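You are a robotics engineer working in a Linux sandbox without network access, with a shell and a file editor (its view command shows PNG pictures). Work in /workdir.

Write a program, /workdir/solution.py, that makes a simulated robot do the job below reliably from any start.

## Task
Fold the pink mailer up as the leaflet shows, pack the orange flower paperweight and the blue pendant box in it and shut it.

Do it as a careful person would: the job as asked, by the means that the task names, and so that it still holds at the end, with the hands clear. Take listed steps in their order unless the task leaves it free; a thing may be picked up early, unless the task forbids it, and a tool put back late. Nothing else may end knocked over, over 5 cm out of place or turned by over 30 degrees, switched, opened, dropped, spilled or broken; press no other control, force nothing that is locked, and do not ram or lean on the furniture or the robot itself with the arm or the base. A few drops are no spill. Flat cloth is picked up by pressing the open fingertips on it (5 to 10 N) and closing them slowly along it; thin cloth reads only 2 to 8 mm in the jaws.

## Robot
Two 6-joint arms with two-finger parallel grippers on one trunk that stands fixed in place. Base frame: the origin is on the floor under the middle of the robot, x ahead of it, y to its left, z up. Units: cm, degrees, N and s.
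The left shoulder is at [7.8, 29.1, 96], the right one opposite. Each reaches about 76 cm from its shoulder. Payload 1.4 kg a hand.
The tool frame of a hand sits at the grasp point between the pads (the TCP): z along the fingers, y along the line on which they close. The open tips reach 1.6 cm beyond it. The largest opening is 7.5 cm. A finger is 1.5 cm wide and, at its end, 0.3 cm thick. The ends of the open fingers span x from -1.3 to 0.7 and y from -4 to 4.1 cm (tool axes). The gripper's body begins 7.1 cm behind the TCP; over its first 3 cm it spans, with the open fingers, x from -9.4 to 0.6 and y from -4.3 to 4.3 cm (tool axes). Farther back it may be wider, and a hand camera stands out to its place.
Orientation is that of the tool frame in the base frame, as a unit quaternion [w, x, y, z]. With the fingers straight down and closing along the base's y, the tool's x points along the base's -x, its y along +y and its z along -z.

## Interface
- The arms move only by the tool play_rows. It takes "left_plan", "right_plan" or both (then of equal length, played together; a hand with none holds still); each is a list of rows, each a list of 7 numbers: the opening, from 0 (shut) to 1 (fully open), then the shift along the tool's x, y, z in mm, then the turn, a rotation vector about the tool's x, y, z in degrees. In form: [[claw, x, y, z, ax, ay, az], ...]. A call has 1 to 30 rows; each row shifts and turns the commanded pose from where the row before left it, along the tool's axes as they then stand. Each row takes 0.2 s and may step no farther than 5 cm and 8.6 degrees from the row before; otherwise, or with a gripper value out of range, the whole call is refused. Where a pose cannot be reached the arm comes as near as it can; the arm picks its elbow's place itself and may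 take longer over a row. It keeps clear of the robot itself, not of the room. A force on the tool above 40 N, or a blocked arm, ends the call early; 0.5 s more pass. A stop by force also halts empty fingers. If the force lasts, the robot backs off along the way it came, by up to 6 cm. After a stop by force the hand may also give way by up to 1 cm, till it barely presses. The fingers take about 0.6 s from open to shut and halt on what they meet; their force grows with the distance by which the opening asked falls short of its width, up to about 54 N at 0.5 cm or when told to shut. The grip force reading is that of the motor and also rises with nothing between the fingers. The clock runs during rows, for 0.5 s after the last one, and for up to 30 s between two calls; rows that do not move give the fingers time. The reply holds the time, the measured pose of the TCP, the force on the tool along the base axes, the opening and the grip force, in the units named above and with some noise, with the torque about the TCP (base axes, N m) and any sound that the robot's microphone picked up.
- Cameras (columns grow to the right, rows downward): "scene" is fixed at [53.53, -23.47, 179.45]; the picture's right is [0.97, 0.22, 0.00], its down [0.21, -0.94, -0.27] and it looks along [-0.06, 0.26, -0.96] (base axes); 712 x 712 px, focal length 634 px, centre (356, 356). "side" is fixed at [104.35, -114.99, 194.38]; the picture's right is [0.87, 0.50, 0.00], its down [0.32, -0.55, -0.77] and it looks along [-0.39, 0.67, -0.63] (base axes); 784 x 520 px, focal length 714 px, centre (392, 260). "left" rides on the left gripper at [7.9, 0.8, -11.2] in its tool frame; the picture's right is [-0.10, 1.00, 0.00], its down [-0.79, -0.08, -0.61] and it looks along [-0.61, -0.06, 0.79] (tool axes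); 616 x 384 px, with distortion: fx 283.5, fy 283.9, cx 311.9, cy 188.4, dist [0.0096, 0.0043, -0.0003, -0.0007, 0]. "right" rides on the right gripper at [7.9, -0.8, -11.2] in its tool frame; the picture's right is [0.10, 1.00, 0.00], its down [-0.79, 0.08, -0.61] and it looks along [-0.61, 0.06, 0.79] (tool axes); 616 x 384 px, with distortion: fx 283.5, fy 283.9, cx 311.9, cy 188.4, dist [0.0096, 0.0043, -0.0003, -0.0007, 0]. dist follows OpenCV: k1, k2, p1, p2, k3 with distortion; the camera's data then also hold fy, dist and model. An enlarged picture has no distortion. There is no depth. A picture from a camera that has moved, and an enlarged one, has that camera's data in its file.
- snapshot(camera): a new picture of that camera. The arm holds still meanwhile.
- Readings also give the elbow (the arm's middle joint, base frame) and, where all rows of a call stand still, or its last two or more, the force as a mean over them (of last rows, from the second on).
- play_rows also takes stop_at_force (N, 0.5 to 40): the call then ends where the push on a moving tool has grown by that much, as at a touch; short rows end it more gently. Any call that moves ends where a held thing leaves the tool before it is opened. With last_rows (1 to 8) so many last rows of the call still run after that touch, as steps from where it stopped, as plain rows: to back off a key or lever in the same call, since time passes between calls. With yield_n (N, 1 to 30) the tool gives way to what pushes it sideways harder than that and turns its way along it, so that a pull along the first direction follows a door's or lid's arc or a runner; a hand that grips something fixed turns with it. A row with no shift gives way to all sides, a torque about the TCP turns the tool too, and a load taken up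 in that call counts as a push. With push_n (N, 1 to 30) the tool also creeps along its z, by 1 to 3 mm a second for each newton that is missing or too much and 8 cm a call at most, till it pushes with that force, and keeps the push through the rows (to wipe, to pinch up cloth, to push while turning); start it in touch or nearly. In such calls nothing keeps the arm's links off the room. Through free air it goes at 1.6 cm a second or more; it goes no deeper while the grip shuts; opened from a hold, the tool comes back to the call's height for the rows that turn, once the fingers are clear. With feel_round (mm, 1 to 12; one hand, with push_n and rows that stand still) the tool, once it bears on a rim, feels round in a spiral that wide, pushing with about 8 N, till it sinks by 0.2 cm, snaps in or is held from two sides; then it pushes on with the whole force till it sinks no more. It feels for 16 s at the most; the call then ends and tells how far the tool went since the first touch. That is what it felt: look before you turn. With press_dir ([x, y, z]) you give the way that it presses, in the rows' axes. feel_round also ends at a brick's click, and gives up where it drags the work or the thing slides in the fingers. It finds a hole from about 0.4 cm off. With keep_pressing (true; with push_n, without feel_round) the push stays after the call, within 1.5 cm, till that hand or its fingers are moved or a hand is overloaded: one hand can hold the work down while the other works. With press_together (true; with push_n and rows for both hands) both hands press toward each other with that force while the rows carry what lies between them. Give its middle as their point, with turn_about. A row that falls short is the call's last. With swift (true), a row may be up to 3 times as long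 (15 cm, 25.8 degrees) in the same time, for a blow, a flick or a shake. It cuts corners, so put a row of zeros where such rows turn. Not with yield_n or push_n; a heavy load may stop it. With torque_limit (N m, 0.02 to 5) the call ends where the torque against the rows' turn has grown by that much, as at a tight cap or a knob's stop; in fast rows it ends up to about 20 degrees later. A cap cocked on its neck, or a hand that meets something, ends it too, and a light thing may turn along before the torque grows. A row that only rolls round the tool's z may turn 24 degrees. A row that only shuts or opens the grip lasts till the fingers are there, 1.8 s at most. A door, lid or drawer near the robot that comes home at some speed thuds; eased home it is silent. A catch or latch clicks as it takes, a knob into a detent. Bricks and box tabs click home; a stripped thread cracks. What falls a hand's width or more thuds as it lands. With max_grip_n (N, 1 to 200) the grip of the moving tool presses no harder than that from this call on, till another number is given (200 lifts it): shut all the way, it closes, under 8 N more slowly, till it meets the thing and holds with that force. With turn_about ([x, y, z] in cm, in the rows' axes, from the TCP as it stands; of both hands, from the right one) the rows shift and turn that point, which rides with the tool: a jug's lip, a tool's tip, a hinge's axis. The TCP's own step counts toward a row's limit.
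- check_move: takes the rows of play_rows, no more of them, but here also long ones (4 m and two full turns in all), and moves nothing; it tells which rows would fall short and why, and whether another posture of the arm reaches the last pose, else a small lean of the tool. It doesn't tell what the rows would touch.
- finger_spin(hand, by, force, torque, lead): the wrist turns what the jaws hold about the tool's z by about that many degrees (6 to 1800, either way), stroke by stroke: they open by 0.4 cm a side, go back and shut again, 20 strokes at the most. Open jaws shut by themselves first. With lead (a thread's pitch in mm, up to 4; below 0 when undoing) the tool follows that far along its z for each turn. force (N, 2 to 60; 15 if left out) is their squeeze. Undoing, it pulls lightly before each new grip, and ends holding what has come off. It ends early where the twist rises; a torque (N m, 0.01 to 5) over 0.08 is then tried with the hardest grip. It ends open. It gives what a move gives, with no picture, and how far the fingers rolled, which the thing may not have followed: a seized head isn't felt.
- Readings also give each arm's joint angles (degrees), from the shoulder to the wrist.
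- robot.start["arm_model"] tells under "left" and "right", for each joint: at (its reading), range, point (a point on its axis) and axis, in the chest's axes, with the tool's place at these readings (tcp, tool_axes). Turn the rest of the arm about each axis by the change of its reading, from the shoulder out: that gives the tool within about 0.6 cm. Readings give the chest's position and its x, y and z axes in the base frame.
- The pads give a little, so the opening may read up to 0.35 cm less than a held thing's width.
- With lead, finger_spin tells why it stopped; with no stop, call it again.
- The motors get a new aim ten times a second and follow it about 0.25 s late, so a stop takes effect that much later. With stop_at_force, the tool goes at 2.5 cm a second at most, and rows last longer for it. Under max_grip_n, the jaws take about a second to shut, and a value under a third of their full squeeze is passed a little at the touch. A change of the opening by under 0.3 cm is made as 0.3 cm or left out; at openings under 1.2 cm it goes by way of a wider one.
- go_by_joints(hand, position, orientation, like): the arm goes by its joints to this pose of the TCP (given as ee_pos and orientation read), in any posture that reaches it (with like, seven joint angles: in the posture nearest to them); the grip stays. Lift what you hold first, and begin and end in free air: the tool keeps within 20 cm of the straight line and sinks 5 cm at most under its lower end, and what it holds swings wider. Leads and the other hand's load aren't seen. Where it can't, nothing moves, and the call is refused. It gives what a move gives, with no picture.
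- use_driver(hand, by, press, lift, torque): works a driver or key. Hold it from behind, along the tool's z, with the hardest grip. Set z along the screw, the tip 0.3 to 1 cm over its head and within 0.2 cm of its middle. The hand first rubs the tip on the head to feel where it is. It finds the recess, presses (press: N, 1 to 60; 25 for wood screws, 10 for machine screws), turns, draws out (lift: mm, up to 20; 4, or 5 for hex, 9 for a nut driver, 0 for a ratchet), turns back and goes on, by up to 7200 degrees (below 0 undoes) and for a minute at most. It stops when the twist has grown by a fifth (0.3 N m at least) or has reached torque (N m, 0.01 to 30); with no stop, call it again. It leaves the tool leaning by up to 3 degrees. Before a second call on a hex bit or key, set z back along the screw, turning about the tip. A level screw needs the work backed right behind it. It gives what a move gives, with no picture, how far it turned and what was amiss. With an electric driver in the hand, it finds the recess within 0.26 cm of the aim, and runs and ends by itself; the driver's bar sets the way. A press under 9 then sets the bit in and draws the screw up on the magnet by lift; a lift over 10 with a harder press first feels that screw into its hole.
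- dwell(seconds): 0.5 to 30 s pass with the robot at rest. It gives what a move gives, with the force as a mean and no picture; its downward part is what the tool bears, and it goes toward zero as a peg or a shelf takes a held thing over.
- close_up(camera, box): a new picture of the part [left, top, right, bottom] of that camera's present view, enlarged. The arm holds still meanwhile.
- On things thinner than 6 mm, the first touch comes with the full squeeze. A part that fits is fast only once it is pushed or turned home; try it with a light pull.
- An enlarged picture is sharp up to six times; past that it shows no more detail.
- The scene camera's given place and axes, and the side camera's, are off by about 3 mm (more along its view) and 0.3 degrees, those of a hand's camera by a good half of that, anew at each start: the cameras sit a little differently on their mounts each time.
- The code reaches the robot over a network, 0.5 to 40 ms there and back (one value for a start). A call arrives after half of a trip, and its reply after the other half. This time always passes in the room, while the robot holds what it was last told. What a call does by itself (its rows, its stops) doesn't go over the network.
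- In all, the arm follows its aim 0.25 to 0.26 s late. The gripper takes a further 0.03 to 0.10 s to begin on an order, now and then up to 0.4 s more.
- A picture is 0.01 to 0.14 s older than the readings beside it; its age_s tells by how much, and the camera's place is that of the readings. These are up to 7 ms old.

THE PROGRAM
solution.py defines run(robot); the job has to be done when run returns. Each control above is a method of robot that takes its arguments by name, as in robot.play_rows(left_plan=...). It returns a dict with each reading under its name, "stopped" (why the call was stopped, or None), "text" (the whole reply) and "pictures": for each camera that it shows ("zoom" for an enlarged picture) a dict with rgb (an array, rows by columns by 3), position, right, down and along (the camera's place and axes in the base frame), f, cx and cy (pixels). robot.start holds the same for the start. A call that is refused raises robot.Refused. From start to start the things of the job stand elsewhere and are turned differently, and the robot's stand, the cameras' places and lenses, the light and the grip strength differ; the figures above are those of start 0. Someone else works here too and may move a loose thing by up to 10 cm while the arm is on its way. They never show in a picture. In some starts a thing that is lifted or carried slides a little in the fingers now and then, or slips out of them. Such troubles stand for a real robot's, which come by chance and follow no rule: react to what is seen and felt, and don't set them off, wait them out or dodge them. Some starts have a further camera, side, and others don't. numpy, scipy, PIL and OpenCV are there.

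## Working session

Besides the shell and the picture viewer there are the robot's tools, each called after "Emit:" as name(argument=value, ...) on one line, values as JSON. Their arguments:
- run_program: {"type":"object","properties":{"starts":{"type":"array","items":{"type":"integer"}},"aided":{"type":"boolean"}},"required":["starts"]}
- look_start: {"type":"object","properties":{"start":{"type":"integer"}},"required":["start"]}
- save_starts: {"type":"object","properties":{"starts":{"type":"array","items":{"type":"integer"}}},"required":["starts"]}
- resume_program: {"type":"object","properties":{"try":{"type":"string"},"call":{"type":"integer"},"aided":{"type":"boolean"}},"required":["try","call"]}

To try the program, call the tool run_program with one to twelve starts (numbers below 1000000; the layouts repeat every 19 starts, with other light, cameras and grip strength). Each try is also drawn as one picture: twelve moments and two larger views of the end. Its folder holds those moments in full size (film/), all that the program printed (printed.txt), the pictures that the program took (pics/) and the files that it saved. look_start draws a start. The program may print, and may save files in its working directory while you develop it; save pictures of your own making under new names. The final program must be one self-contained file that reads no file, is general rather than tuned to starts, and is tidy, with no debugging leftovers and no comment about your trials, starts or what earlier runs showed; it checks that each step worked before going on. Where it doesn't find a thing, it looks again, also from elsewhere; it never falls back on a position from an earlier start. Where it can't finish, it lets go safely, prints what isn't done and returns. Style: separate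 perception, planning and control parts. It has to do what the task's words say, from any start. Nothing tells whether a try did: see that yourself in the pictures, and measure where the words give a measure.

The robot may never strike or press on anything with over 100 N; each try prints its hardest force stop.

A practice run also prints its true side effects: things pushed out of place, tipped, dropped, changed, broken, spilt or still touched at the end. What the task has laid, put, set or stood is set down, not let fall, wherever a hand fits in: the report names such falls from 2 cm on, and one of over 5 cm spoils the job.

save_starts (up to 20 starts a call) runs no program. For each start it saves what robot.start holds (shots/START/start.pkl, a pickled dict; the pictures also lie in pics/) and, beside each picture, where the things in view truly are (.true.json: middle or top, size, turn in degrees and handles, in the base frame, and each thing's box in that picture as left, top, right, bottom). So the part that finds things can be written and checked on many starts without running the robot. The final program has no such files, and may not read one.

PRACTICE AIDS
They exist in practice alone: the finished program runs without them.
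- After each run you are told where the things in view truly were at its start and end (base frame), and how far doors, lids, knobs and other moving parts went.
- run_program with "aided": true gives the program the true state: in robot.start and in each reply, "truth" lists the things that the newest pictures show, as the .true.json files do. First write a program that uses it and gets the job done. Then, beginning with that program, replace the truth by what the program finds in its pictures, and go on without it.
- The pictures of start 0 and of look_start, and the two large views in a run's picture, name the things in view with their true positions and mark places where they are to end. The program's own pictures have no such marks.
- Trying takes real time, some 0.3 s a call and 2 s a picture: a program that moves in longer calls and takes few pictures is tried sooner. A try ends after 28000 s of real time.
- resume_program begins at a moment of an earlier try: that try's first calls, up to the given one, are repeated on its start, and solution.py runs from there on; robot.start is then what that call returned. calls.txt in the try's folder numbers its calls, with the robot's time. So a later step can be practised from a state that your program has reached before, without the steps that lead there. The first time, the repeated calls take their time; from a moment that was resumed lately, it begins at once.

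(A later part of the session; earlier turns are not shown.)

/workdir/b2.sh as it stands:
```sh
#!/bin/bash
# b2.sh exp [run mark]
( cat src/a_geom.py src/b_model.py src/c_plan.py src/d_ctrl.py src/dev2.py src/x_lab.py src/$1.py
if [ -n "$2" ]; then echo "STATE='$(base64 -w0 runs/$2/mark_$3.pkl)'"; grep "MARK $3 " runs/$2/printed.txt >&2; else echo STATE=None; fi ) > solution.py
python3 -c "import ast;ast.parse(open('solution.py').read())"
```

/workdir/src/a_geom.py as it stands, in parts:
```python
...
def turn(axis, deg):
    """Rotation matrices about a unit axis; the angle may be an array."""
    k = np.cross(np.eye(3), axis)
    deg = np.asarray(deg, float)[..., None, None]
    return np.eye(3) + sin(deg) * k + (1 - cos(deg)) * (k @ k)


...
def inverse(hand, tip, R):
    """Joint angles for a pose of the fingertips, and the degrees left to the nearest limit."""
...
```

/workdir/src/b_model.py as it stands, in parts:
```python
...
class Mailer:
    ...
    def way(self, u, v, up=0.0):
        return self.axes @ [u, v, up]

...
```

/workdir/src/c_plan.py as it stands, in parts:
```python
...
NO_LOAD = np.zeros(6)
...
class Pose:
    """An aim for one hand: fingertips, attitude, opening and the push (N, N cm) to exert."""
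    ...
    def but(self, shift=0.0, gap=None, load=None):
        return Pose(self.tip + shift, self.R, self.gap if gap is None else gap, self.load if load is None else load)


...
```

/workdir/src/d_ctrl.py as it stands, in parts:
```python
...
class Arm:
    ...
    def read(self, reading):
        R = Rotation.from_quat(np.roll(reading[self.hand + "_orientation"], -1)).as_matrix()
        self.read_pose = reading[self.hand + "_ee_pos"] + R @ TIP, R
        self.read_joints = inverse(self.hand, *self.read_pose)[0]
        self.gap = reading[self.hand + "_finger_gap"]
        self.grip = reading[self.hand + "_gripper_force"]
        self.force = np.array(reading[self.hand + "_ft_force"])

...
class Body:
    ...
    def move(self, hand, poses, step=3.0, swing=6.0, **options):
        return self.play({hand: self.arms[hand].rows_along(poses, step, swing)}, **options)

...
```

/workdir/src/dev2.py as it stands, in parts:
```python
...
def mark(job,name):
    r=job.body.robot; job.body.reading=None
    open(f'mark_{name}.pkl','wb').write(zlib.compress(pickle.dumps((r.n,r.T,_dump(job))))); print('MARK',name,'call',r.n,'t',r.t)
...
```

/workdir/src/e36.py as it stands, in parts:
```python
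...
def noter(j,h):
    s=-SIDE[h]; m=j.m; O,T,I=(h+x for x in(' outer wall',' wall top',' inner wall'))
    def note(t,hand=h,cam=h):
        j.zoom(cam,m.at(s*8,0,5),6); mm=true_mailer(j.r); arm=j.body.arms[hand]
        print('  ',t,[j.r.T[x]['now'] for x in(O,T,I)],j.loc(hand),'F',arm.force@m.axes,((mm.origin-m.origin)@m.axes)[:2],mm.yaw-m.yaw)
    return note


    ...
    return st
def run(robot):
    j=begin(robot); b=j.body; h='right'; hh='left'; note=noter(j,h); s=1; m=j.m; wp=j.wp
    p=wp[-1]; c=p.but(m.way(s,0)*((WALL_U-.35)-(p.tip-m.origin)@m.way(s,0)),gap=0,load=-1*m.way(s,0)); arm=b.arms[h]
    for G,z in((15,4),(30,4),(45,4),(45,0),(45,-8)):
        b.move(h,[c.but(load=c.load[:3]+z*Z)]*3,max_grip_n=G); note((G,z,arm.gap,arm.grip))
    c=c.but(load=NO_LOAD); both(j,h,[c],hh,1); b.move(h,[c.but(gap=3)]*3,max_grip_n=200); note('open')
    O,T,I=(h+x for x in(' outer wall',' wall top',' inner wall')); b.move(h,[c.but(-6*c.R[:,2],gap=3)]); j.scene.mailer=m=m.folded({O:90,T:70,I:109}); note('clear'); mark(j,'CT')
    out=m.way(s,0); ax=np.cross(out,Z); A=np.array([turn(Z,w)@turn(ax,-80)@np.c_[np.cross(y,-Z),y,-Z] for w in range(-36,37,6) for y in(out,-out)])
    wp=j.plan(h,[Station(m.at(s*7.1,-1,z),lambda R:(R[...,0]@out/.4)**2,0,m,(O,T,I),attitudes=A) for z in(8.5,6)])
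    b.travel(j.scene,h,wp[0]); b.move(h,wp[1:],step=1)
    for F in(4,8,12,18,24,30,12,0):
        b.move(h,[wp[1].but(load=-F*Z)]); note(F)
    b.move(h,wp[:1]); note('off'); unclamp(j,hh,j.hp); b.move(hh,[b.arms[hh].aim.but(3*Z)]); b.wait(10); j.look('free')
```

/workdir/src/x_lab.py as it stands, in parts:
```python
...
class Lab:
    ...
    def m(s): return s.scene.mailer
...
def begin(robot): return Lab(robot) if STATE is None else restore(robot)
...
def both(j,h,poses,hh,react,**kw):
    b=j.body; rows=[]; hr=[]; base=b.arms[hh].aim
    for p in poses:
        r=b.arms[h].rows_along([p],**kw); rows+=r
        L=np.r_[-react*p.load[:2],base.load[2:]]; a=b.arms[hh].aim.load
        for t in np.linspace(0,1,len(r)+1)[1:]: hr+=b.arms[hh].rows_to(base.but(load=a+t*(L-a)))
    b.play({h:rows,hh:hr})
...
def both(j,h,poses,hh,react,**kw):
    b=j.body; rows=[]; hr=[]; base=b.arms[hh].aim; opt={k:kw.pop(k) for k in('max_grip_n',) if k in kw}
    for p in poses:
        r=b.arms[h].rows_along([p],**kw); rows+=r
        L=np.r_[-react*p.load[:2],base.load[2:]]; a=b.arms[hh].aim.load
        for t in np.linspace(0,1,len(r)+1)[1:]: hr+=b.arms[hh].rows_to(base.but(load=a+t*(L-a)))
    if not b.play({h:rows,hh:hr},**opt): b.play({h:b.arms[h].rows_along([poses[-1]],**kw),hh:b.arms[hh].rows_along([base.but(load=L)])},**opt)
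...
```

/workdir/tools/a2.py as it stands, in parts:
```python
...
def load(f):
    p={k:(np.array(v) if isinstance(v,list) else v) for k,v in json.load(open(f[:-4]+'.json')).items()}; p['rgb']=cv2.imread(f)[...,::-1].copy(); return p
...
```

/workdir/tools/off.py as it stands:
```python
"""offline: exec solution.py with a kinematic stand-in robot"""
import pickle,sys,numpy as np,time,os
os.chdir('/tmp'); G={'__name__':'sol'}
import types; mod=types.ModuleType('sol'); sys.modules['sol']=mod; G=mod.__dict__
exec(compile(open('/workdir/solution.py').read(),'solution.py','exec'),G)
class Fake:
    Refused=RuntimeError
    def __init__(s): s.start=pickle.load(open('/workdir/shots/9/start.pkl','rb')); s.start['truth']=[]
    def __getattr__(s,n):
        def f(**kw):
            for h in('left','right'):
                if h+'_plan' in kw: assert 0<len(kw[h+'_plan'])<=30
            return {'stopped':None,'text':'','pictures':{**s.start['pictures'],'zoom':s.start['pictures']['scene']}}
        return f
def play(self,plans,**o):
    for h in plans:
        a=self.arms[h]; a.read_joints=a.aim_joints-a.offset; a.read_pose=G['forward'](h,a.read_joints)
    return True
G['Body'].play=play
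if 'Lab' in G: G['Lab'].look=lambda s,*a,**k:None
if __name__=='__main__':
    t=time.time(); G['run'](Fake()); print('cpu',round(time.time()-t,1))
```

Emit:
resume_program(try="061_start9", call=346, aided=true)

```text
start 9: the program ran to its end; ended at 684 s after 39 calls; force stops 0; side effects: none; picture: runs/063_start9/film.png
truly, at the start (base frame, cm): pink mailer middle [41.8, 21.4, 74.1], turned -86.0 degrees; orange flower paperweight middle [52.8, -17.4, 76.2], turned -56.0 degrees; pink mailer inside top [42.2, 21.4, 74.3], turned -86.0 degrees; blue pendant box middle [61.5, -11.5, 76.1], turned -51.0 degrees; pink mailer front wall middle [34.1, 20.8, 74.1], turned to 0.0 degrees (shut 90.0, open 0.0); pink mailer left front ear middle [33.4, 31.5, 74.1], turned to -0.0 degrees (shut 90.0, open 0.0); pink mailer right front ear middle [35.0, 10.1, 74.1], turned to -0.0 degrees (shut 90.0, open 0.0); pink mailer left outer wall middle [41.0, 32.8, 74.1], turned to -0.0 degrees (shut 90.0, open 0.0); pink mailer right outer wall middle [42.7, 9.9, 74.1], turned to -0.0 degrees (shut 90.0, open 0.0); pink mailer left wall top middle [40.8, 35.8, 74.1], turned to -0.0 degrees (shut 90.0, open 0.0); pink mailer back wall middle [49.6, 21.9, 74.1], turned to -0.0 degrees (shut 90.0, open 0.0); pink mailer left inner wall middle [40.6, 38.7, 74.1], turned to -0.0 degrees (shut 90.0, open 0.0); pink mailer right wall top middle [42.9, 6.9, 74.1], turned to -0.0 degrees (shut 90.0, open 0.0); pink mailer left back ear middle [48.7, 32.6, 74.1], turned to 0.0 degrees (shut 90.0, open 0.0); pink mailer right back ear middle [50.3, 11.2, 74.1], turned to 0.0 degrees (shut 90.0, open 0.0); pink mailer right inner wall middle [43.1, 4.0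, 74.1], turned to -0.0 degrees (shut 90.0, open 0.0)
truly, at the end (base frame, cm): pink mailer middle [41.8, 17.2, 74.1], turned -88.0 degrees; orange flower paperweight middle [52.8, -17.4, 76.2], turned -56.0 degrees; pink mailer inside top [42.2, 17.2, 74.3], turned -88.0 degrees; blue pendant box middle [61.5, -11.5, 76.1], turned -51.0 degrees; pink mailer right inner wall middle [42.1, 7.7, 79.7], turned to 62.6 degrees (shut 90.0, open 0.0); pink mailer right wall top middle [42.2, 5.2, 78.7], turned to 49.7 degrees (shut 90.0, open 0.0); pink mailer left front ear middle [38.4, 25.7, 76.8], turned to 85.4 degrees (shut 90.0, open 0.0); pink mailer right front ear middle [39.0, 8.7, 76.8], turned to 91.4 degrees (shut 90.0, open 0.0); pink mailer right outer wall middle [42.1, 6.7, 76.2], turned to 51.8 degrees (shut 90.0, open 0.0); pink mailer right back ear middle [46.8, 8.8, 77.5], turned to 88.5 degrees (shut 90.0, open 0.0); pink mailer left back ear middle [46.2, 25.8, 77.5], turned to 90.1 degrees (shut 90.0, open 0.0); pink mailer left outer wall middle [41.4, 28.7, 74.2], turned to 0.8 degrees (shut 90.0, open 0.0); pink mailer front wall middle [36.5, 17.0, 76.8], turned to 87.6 degrees (shut 90.0, open 0.0); pink mailer left wall top middle [41.3, 31.7, 74.2], turned to -0.1 degrees (shut 90.0, open 0.0); pink mailer left inner wall middle [41.2, 34.4, 75.2], turned to 22.3 degrees (shut 90.0, open 0.0); pink mailer right lid wing middle [53.2, 8.0, 82.6], turned to 0.3 degrees (shut 90.0, open 0.0)
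truly, parts that move: pink mailer front wall turns from 90 (shut) to 0 (open) degrees: 0 at the start, 0 to 87.6 on the way, 87.6 at the end; pink mailer left front ear turns from 90 (shut) to 0 (open) degrees: -0 at the start, -0 to 85.4 on the way, 85.4 at the end; pink mailer right front ear turns from 90 (shut) to 0 (open) degrees: -0 at the start, -0 to 92.5 on the way, 91.4 at the end; pink mailer left outer wall turns from 90 (shut) to 0 (open) degrees: -0 at the start, -0 to 1.5 on the way, 0.8 at the end; pink mailer right outer wall turns from 90 (shut) to 0 (open) degrees: -0 at the start, -0 to 90.5 on the way, 51.8 at the end; pink mailer left wall top turns from 90 (shut) to 0 (open) degrees: -0 at the start, -0.1 to -0 on the way, -0.1 at the end; pink mailer back wall turns from 90 (shut) to 0 (open) degrees: -0 at the start, -0 to 89.3 on the way, 89.3 at the end; pink mailer left inner wall turns from 90 (shut) to 0 (open) degrees: -0 at the start, -0 to 22.3 on the way, 22.3 at the end
   (15, 4, 1.61, 10.6) [89.8, 79.4, 87.5] [7.81 0.11 2.95] F [-5.85  4.31 -1.9 ] [-0.  -0.1] 0.0
   (30, 4, 1.32, 27.4) [90.5, 72.3, 98.8] [7.83 0.15 3.08] F [-3.7   2.93 -2.  ] [0. 0.] 1.0
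   (45, 4, 0.85, 48.7) [89.9, 69.5, 110.6] [8.08 0.18 3.06] F [-3.4   3.02 -5.1 ] [-0.1  0. ] 1.0
   (45, 0, 0.85, 47.9) [90.0, 70.3, 109.8] [ 8.08 -0.03  2.65] F [ 3.2  -2.81  2.8 ] [-0.1 -0.1] 1.0
   (45, -8, 0.85, 48.3) [90.0, 70.3, 109.8] [ 8.2  -0.06  2.42] F [-0.13 -0.8  10.1 ] [-0.1 -0.1] 1.0
   open [87.9, 69.3, 88.4] [8.1  0.38 3.  ] F [ 1.05 -1.44 -1.2 ] [0. 0.] 1.0
   clear [55.2, 54.4, 62.8] [ 7.66 -3.21  6.93] F [-6.65  4.33 -0.9 ] [-0.11 -0.2 ] 0.0
MARK CT call 361 t 0
plan right 1.0 80@-6/x-96 80@-6/x-96
   4 [50.4, 55.8, 65.6] [ 7.21 -1.14  5.17] F [-1.84  1.67  4.3 ] [-0.11 -0.2 ] 0.0
   8 [50.3, 55.6, 65.8] [ 7.27 -1.16  5.01] F [-2.42  2.39  8.7 ] [-0.11 -0.2 ] 0.0
   12 [50.6, 52.5, 69.1] [ 7.25 -1.19  4.87] F [-1.85  1.37 13.  ] [-0.11 -0.2 ] 0.0
   18 [51.2, 47.6, 74.3] [ 7.35 -1.45  4.44] F [-1.92  2.47 18.3 ] [-0.11 -0.2 ] 0.0
   24 [51.7, 43.1, 78.8] [ 7.37 -1.51  4.22] F [-2.75  1.6  23.1 ] [-0.11 -0.2 ] 0.0
   30 [52.1, 40.8, 81.1] [ 7.46 -1.75  3.58] F [-3.05  1.61 26.  ] [-0.11 -0.2 ] 0.0
   12 [52.4, 42.7, 79.1] [ 7.22 -1.11  4.98] F [-0.55 -1.38  9.  ] [-0.11 -0.2 ] 0.0
   0 [51.8, 49.7, 67.8] [ 6.96 -0.86  5.78] F [ 0.41 -2.62 -0.9 ] [-0.11 -0.2 ] 0.0
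   off [51.8, 49.7, 62.6] [ 6.89 -0.59  8.38] F [-2.58  3.49 -3.8 ] [-0.11 -0.2 ] 0.0
free | moved [-0.11 -0.2 ] 0.0 tilt 0 FW=88 BW=89 RFE=91 RBE=88 ROW=52 RWT=50 RIW=63 LFE=85 LBE=90 LIW=22 LLW=27
```

```bash
cd /workdir && python3 - <<'E'
s=open('src/e35.py').read()
s=s[:s.index('def run(')]+'''def run(robot):
    j=begin(robot); b=j.body; h='right'; hh='left'; note=noter(j,h); s=1; m=j.m; wp=j.wp; out=m.way(s,0); ax=np.cross(Z,out)
    p=wp[-1]; arm=b.arms[h]
    at=lambda t,u,gap=0,z=0:Pose(p.tip+out*(u-(p.tip-m.origin)@out),turn(ax,t)@p.R,gap,-1.5*out+z*Z)
    print([inverse(h,at(t,8).tip,at(t,8).R)[1] for t in(0,-6,-12,-18)])
    b.move(h,[at(-12,7.7,2.6)],swing=3); note(('in',arm.gap,arm.grip))
    for t,u,G in((-12,7.9,5),(-12,8,7),(-6,8.2,7),(0,8.4,7),(-6,8.3,7),(-12,8.15,7),(0,8.4,9),(-12,8.15,9)):
        b.move(h,[at(t,u)]*3,swing=2,max_grip_n=G); note((t,G,arm.gap,arm.grip))
    c=at(-12,8.15).but(load=NO_LOAD); both(j,h,[c],hh,1); b.move(h,[c.but(gap=3)]*3,max_grip_n=200); note('open'); j.c=c; mark(j,'CT')
'''
open('src/e36.py','w').write(s)
E
./b2.sh e36 061_start9 JW && python3 tools/off.py | head -1| cut -c1-120
```

```text
[np.float64(21.781542273134825), np.float64(18.2753283601462), np.float64(14.089824981335436), np.float64(8.605431212125MARK JW call 346 t 645.8
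```

Emit:
resume_program(try="061_start9", call=346, aided=true)

```text
start 9: the program ran to its end; ended at 663 s after 21 calls; force stops 0; side effects: pm box left front ear is still touched; pm box left back ear is still touched; picture: runs/064_start9/film.png
truly, at the start (base frame, cm): pink mailer middle [41.8, 21.4, 74.1], turned -86.0 degrees; orange flower paperweight middle [52.8, -17.4, 76.2], turned -56.0 degrees; pink mailer inside top [42.2, 21.4, 74.3], turned -86.0 degrees; blue pendant box middle [61.5, -11.5, 76.1], turned -51.0 degrees; pink mailer front wall middle [34.1, 20.8, 74.1], turned to 0.0 degrees (shut 90.0, open 0.0); pink mailer left front ear middle [33.4, 31.5, 74.1], turned to -0.0 degrees (shut 90.0, open 0.0); pink mailer right front ear middle [35.0, 10.1, 74.1], turned to -0.0 degrees (shut 90.0, open 0.0); pink mailer left outer wall middle [41.0, 32.8, 74.1], turned to -0.0 degrees (shut 90.0, open 0.0); pink mailer right outer wall middle [42.7, 9.9, 74.1], turned to -0.0 degrees (shut 90.0, open 0.0); pink mailer left wall top middle [40.8, 35.8, 74.1], turned to -0.0 degrees (shut 90.0, open 0.0); pink mailer back wall middle [49.6, 21.9, 74.1], turned to -0.0 degrees (shut 90.0, open 0.0); pink mailer left inner wall middle [40.6, 38.7, 74.1], turned to -0.0 degrees (shut 90.0, open 0.0); pink mailer right wall top middle [42.9, 6.9, 74.1], turned to -0.0 degrees (shut 90.0, open 0.0); pink mailer left back ear middle [48.7, 32.6, 74.1], turned to 0.0 degrees (shut 90.0, open 0.0); pink mailer right back ear middle [50.3, 11.2, 74.1], turned to 0.0 degrees (shut 90.0, open 0.0); pink mailer right inner wall middle [43.1, 4.0, 74.1], turned to -0.0 degrees (shut 90.0, open 0.0)
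truly, at the end (base frame, cm): pink mailer middle [42.1, 17.2, 74.2], turned -86.0 degrees; orange flower paperweight middle [52.8, -17.4, 76.2], turned -56.0 degrees; blue pendant box middle [61.5, -11.5, 76.1], turned -51.0 degrees; pink mailer right inner wall middle [42.7, 9.1, 77.0], turned to 99.2 degrees (shut 90.0, open 0.0); pink mailer right wall top middle [42.8, 8.7, 79.6], turned to 79.9 degrees (shut 90.0, open 0.0); pink mailer right outer wall middle [42.8, 8.4, 76.9], turned to 89.5 degrees (shut 90.0, open 0.0); pink mailer left back ear middle [44.4, 26.0, 76.7], turned to 88.2 degrees (shut 90.0, open 0.0); pink mailer right front ear middle [39.8, 8.5, 76.8], turned to 89.4 degrees (shut 90.0, open 0.0); pink mailer left front ear middle [38.5, 25.7, 76.7], turned to 83.7 degrees (shut 90.0, open 0.0); pink mailer left outer wall middle [41.2, 28.7, 74.2], turned to 1.0 degrees (shut 90.0, open 0.0); pink mailer left wall top middle [41.0, 31.6, 74.2], turned to -0.1 degrees (shut 90.0, open 0.0); pink mailer left lid wing middle [45.7, 26.9, 84.5], turned to 27.3 degrees (shut 90.0, open 0.0); pink mailer right lid wing middle [48.0, 8.0, 84.6], turned to 0.3 degrees (shut 90.0, open 0.0); pink mailer left inner wall middle [40.8, 34.3, 75.3], turned to 22.3 degrees (shut 90.0, open 0.0); pink mailer front wall middle [36.9, 16.8, 76.8], turned to 88.5 degrees (shut 90.0, open 0.0); pink mailer back wall middle [47.2, 17.6, 76.8], turned to 90.1 degrees (shut 90.0, open 0.0)
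truly, parts that move: pink mailer front wall turns from 90 (shut) to 0 (open) degrees: 0 at the start, 0 to 88.5 on the way, 88.5 at the end; pink mailer left front ear turns from 90 (shut) to 0 (open) degrees: -0 at the start, -0 to 85 on the way, 83.7 at the end; pink mailer right front ear turns from 90 (shut) to 0 (open) degrees: -0 at the start, -0 to 93.5 on the way, 89.4 at the end; pink mailer left outer wall turns from 90 (shut) to 0 (open) degrees: -0 at the start, -0 to 2.3 on the way, 1 at the end; pink mailer right outer wall turns from 90 (shut) to 0 (open) degrees: -0 at the start, -0 to 90.6 on the way, 89.5 at the end; pink mailer left wall top turns from 90 (shut) to 0 (open) degrees: -0 at the start, -0.1 to -0 on the way, -0.1 at the end; pink mailer back wall turns from 90 (shut) to 0 (open) degrees: -0 at the start, -0 to 90.1 on the way, 90.1 at the end; pink mailer left inner wall turns from 90 (shut) to 0 (open) degrees: -0 at the start, -0 to 22.3 on the way, 22.3 at the end
[np.float64(21.781542273134825), np.float64(18.2753283601462), np.float64(14.089824981335436), np.float64(8.60543121212504)]
   ('in', 2.72, 8.0) [90.5, 93.7, 65.4] [7.6  0.09 2.71] F [14.86 -7.22  2.7 ] [-0.1  0.1] 1.0
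   (-12, 5, 2.73, 9.0) [90.5, 93.4, 65.7] [7.6  0.19 2.74] F [-7.39  6.16  1.2 ] [-0.1  0.1] 2.0
   (-12, 7, 2.72, 8.4) [90.5, 92.7, 66.8] [7.63 0.2  2.71] F [-6.92  5.24  0.9 ] [-0.1  0.1] 2.0
   (-6, 7, 2.09, 5.4) [90.5, 81.9, 82.5] [7.65 0.36 2.64] F [-6.23  5.02 -1.4 ] [-0.1  0. ] 2.0
   (0, 7, 1.48, 4.6) [89.0, 75.9, 94.8] [7.81 0.41 2.7 ] F [-6.44  4.83 -0.4 ] [-0.1  0. ] 2.0
   (-6, 7, 1.53, 11.1) [90.5, 72.6, 98.2] [7.75 0.25 2.85] F [11.61 -5.71  1.3 ] [-0.1  0.1] 2.0
   (-12, 7, 1.88, 10.8) [90.6, 72.4, 98.5] [7.91 0.23 2.97] F [12.42 -5.24  2.4 ] [-0.1  0.1] 2.0
   (0, 9, 0.95, 7.8) [89.9, 71.0, 109.1] [7.95 0.38 2.6 ] F [-3.94  4.64 -1.4 ] [-0.1  0.1] 2.0
TEXT 363 ['heard: click']
   (-12, 9, 1.34, 13.8) [90.5, 80.1, 100.3] [8.2  0.21 2.91] F [15.78 -6.55  2.2 ] [-0.1  0.1] 2.0
   open [89.5, 79.9, 99.2] [8.31 0.3  2.97] F [ 3.05 -1.61  0.  ] [-0.1  0.1] 2.0
MARK CT call 367 t 0
```

```bash
cd /workdir
grep -n "BOTH_FINGERS *=" src/*.py; sed -n '9,41p;117,122p' src/x_lab.py; python3 - <<'E'
import json,glob
import numpy as np
for s in range(19):
    T={t['name']:t for t in json.load(open(f'/workdir/shots/{s}/pics/000_scene.true.json'))} if False else None
print(glob.glob('/workdir/shots/3/pics/*'))
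E
cat shots/3/pics/*scene.true.json | head -c 1500
```

```text
src/x_lab.py:257:BOTH_FINGERS=np.r_[FINGER_BALLS,FINGER_BALLS*[1,-1,1,1]]
def pinkness(rgb):
    f=rgb.astype(np.float32)+2; return (f[...,0]-f[...,1])/f[...,0]-np.maximum(0,f[...,1]-f[...,2])/f[...,0]*1.5
def moved(p,x,c):
    R=rot_exp(x[3:]); return {**p,'position':c+x[:3]+R@(p['position']-c),**{k:R@p[k] for k in ('right','down','along')}}
def flat_samples():
    S=20; m=np.zeros((45*S,45*S),np.uint8)
    for n,P in PANELS.items(): cv2.fillPoly(m,[np.round((P[3][:,:2]+[22,15])*S).astype(np.int32)],1)
    pts=[];nr=[]
    for n,P in PANELS.items():
        P=P[3][:,:2]
        for a,b in zip(P,np.roll(P,-1,0)):
            L=np.linalg.norm(b-a); k=max(1,int(L/.4)); d=(b-a)/L; nn=np.array([d[1],-d[0]])
            for t in (np.arange(k)+.5)/k:
                x=a+t*(b-a)
                if not any(m[tuple(np.round((x+nn*e+[22,15])*S).astype(int)[::-1])] for e in (.15,.4,.8)): pts.append([*x,.3]); nr.append([*nn,0])
    return np.array(pts),np.array(nr)
def fit_flat(p,Mp,MR,c,x0=None):
    p=undist(p); pts,nr=flat_samples(); P=Mp+pts@MR.T; N=nr@MR.T
    pk=cv2.GaussianBlur(pinkness(p['rgb']),(0,0),.8); lum=p['rgb'].max(-1).astype(np.float32); H,W=pk.shape
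    x=np.zeros(6) if x0 is None else x0.copy()
    for L in (30,30,20,12,8,5,4,4):
        q=moved(p,x,c); Pz=P
        uv=proj(q,Pz); n=proj(q,Pz+N*.05)-uv; tt=proj(q,Pz+np.cross(N,[0,0,1])*.05)-uv; n2=tt[:,::-1]*[1,-1]; n=n2*np.sign((n2*n).sum(1))[:,None]; n/=np.linalg.norm(n,axis=1)[:,None]
        t=np.arange(-L-3,L+3.1,.5); S=(uv[:,None]+t[None,:,None]*n[:,None]).astype(np.float32)
        a=cv2.remap(pk,S[...,0],S[...,1],1,borderValue=np.nan); l=cv2.remap(lum,S[...,0],S[...,1],1)
        g=np.nan_to_num(a[:,4:-8]-a[:,8:-4])*((l[:,12:]>.6*l[:,:-12])&(a[:,:-12]>.15)&(a[:,12:]<.13))
        k=g.argmax(1); ok=(g.max(1)>.06)&((Pz-q['position'])@q['along']>3); d=t[k+6]
        J=np.stack([((proj(moved(p,x+np.eye(6)[i]*.01,c),Pz)-uv)*n).sum(1)/.01 for i in range(6)],1)[ok]; r=d[ok]; dx=np.zeros(6)
        for _ in range(8):
            w=1/(1+((r-J@dx)/max(.7,L/5))**2); Wp=np.diag([1,1,1,.1,.1,.1])
            dx=np.linalg.solve(J.T@(J*w[:,None])+Wp,J.T@(w*r)-Wp@x)
        x+=dx
    return x,ok.sum(),np.median(np.abs(r-J@dx))
def sweep_stations(m,panel,u,v,angles,**kw):
    out=[]
    for a in angles:
        mm=m.folded({panel:a}); n=-mm.facing(panel); lk=face_liking(n) if a>=100 else (lambda d:lambda R:over(-elev(R,d),-14,7)+upright(50)(R))(m.axes@PANELS[panel][2])
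        out.append(Station(on_face(mm.on(panel,u,v),n),lk,mailer=mm.folded({panel:a+25}) if a<100 else mm,touching=(panel,),**kw))
    return out
['/workdir/shots/3/pics/000_scene.png', '/workdir/shots/3/pics/000_left.json', '/workdir/shots/3/pics/000_left.png', '/workdir/shots/3/pics/000_side.true.json', '/workdir/shots/3/pics/000_scene.json', '/workdir/shots/3/pics/000_scene.true.json', '/workdir/shots/3/pics/000_right.true.json', '/workdir/shots/3/pics/000_right.png', '/workdir/shots/3/pics/000_left.true.json', '/workdir/shots/3/pics/000_side.json', '/workdir/shots/3/pics/000_right.json', '/workdir/shots/3/pics/000_side.png']
{"time_s": 0.0, "things": [{"name": "pink mailer", "centre": [41.2, 17.9, 74.1], "size": [17.6, 10.3, 0.3], "yaw": -63.0, "tilt": 0, "foot_top_z": [74.0, 74.3], "box": [160, 353, 271, 445]}, {"name": "orange flower paperweight", "centre": [43.4, -19.4, 76.2], "size": [4.4, 4.4, 2.2], "yaw": -81.0, "tilt": 0, "foot_top_z": [75.1, 77.3], "box": [406, 369, 431, 394]}, {"name": "pink mailer inside", "top": [41.6, 18.1, 74.3], "size": [13.2, 7.6], "yaw": -63.0}, {"name": "blue pendant box", "centre": [53.8, -17.8, 76.1], "size": [5.0, 7.0, 2.0], "yaw": -76.0, "tilt": 0, "foot_top_z": [75.1, 77.1], "box": [390, 306, 426, 349]}, {"name": "pink mailer front wall", "centre": [34.3, 14.3, 74.1], "moves": "turns", "axis": [-0.46, 0.89, 0.0], "pivot": [36.6, 15.5, 74.1], "now": 0.0, "shut_open": [90.0, 0.0], "box": [184, 401, 283, 470]}, {"name": "pink mailer left outer wall", "centre": [35.9, 28.1, 74.1], "moves": "turns", "axis": [0.89, 0.46, 0.0], "pivot": [37.2, 25.7, 74.1], "now": -0.0, "shut_open": [90.0, 0.0], "box": [135, 396, 182, 460]}, {"name": "pink mailer left front ear", "centre": [29.5, 23.9, 74.1], "handles": [[29.0, 25.6, 74.1]], "moves": "turns",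 "axis": [0.89, 0.46, 0.0], "pivot": [30.3, 21.8, 74.1], "now": -0.0, "shut_open": [90.0, 0.0], "box": [161, 445, 195, 475]}, {"name": "pink mailer back wall", "centre": [48.2, 21.5, 74.1], "moves": "turns", "axis": [0.46, -0.89, 0.0], "pivot": [45.8, 20.2, 74.1], "now": -0.0, "shut_open": [90.0, 0.0], "box": [152, 330, 246, 395
```

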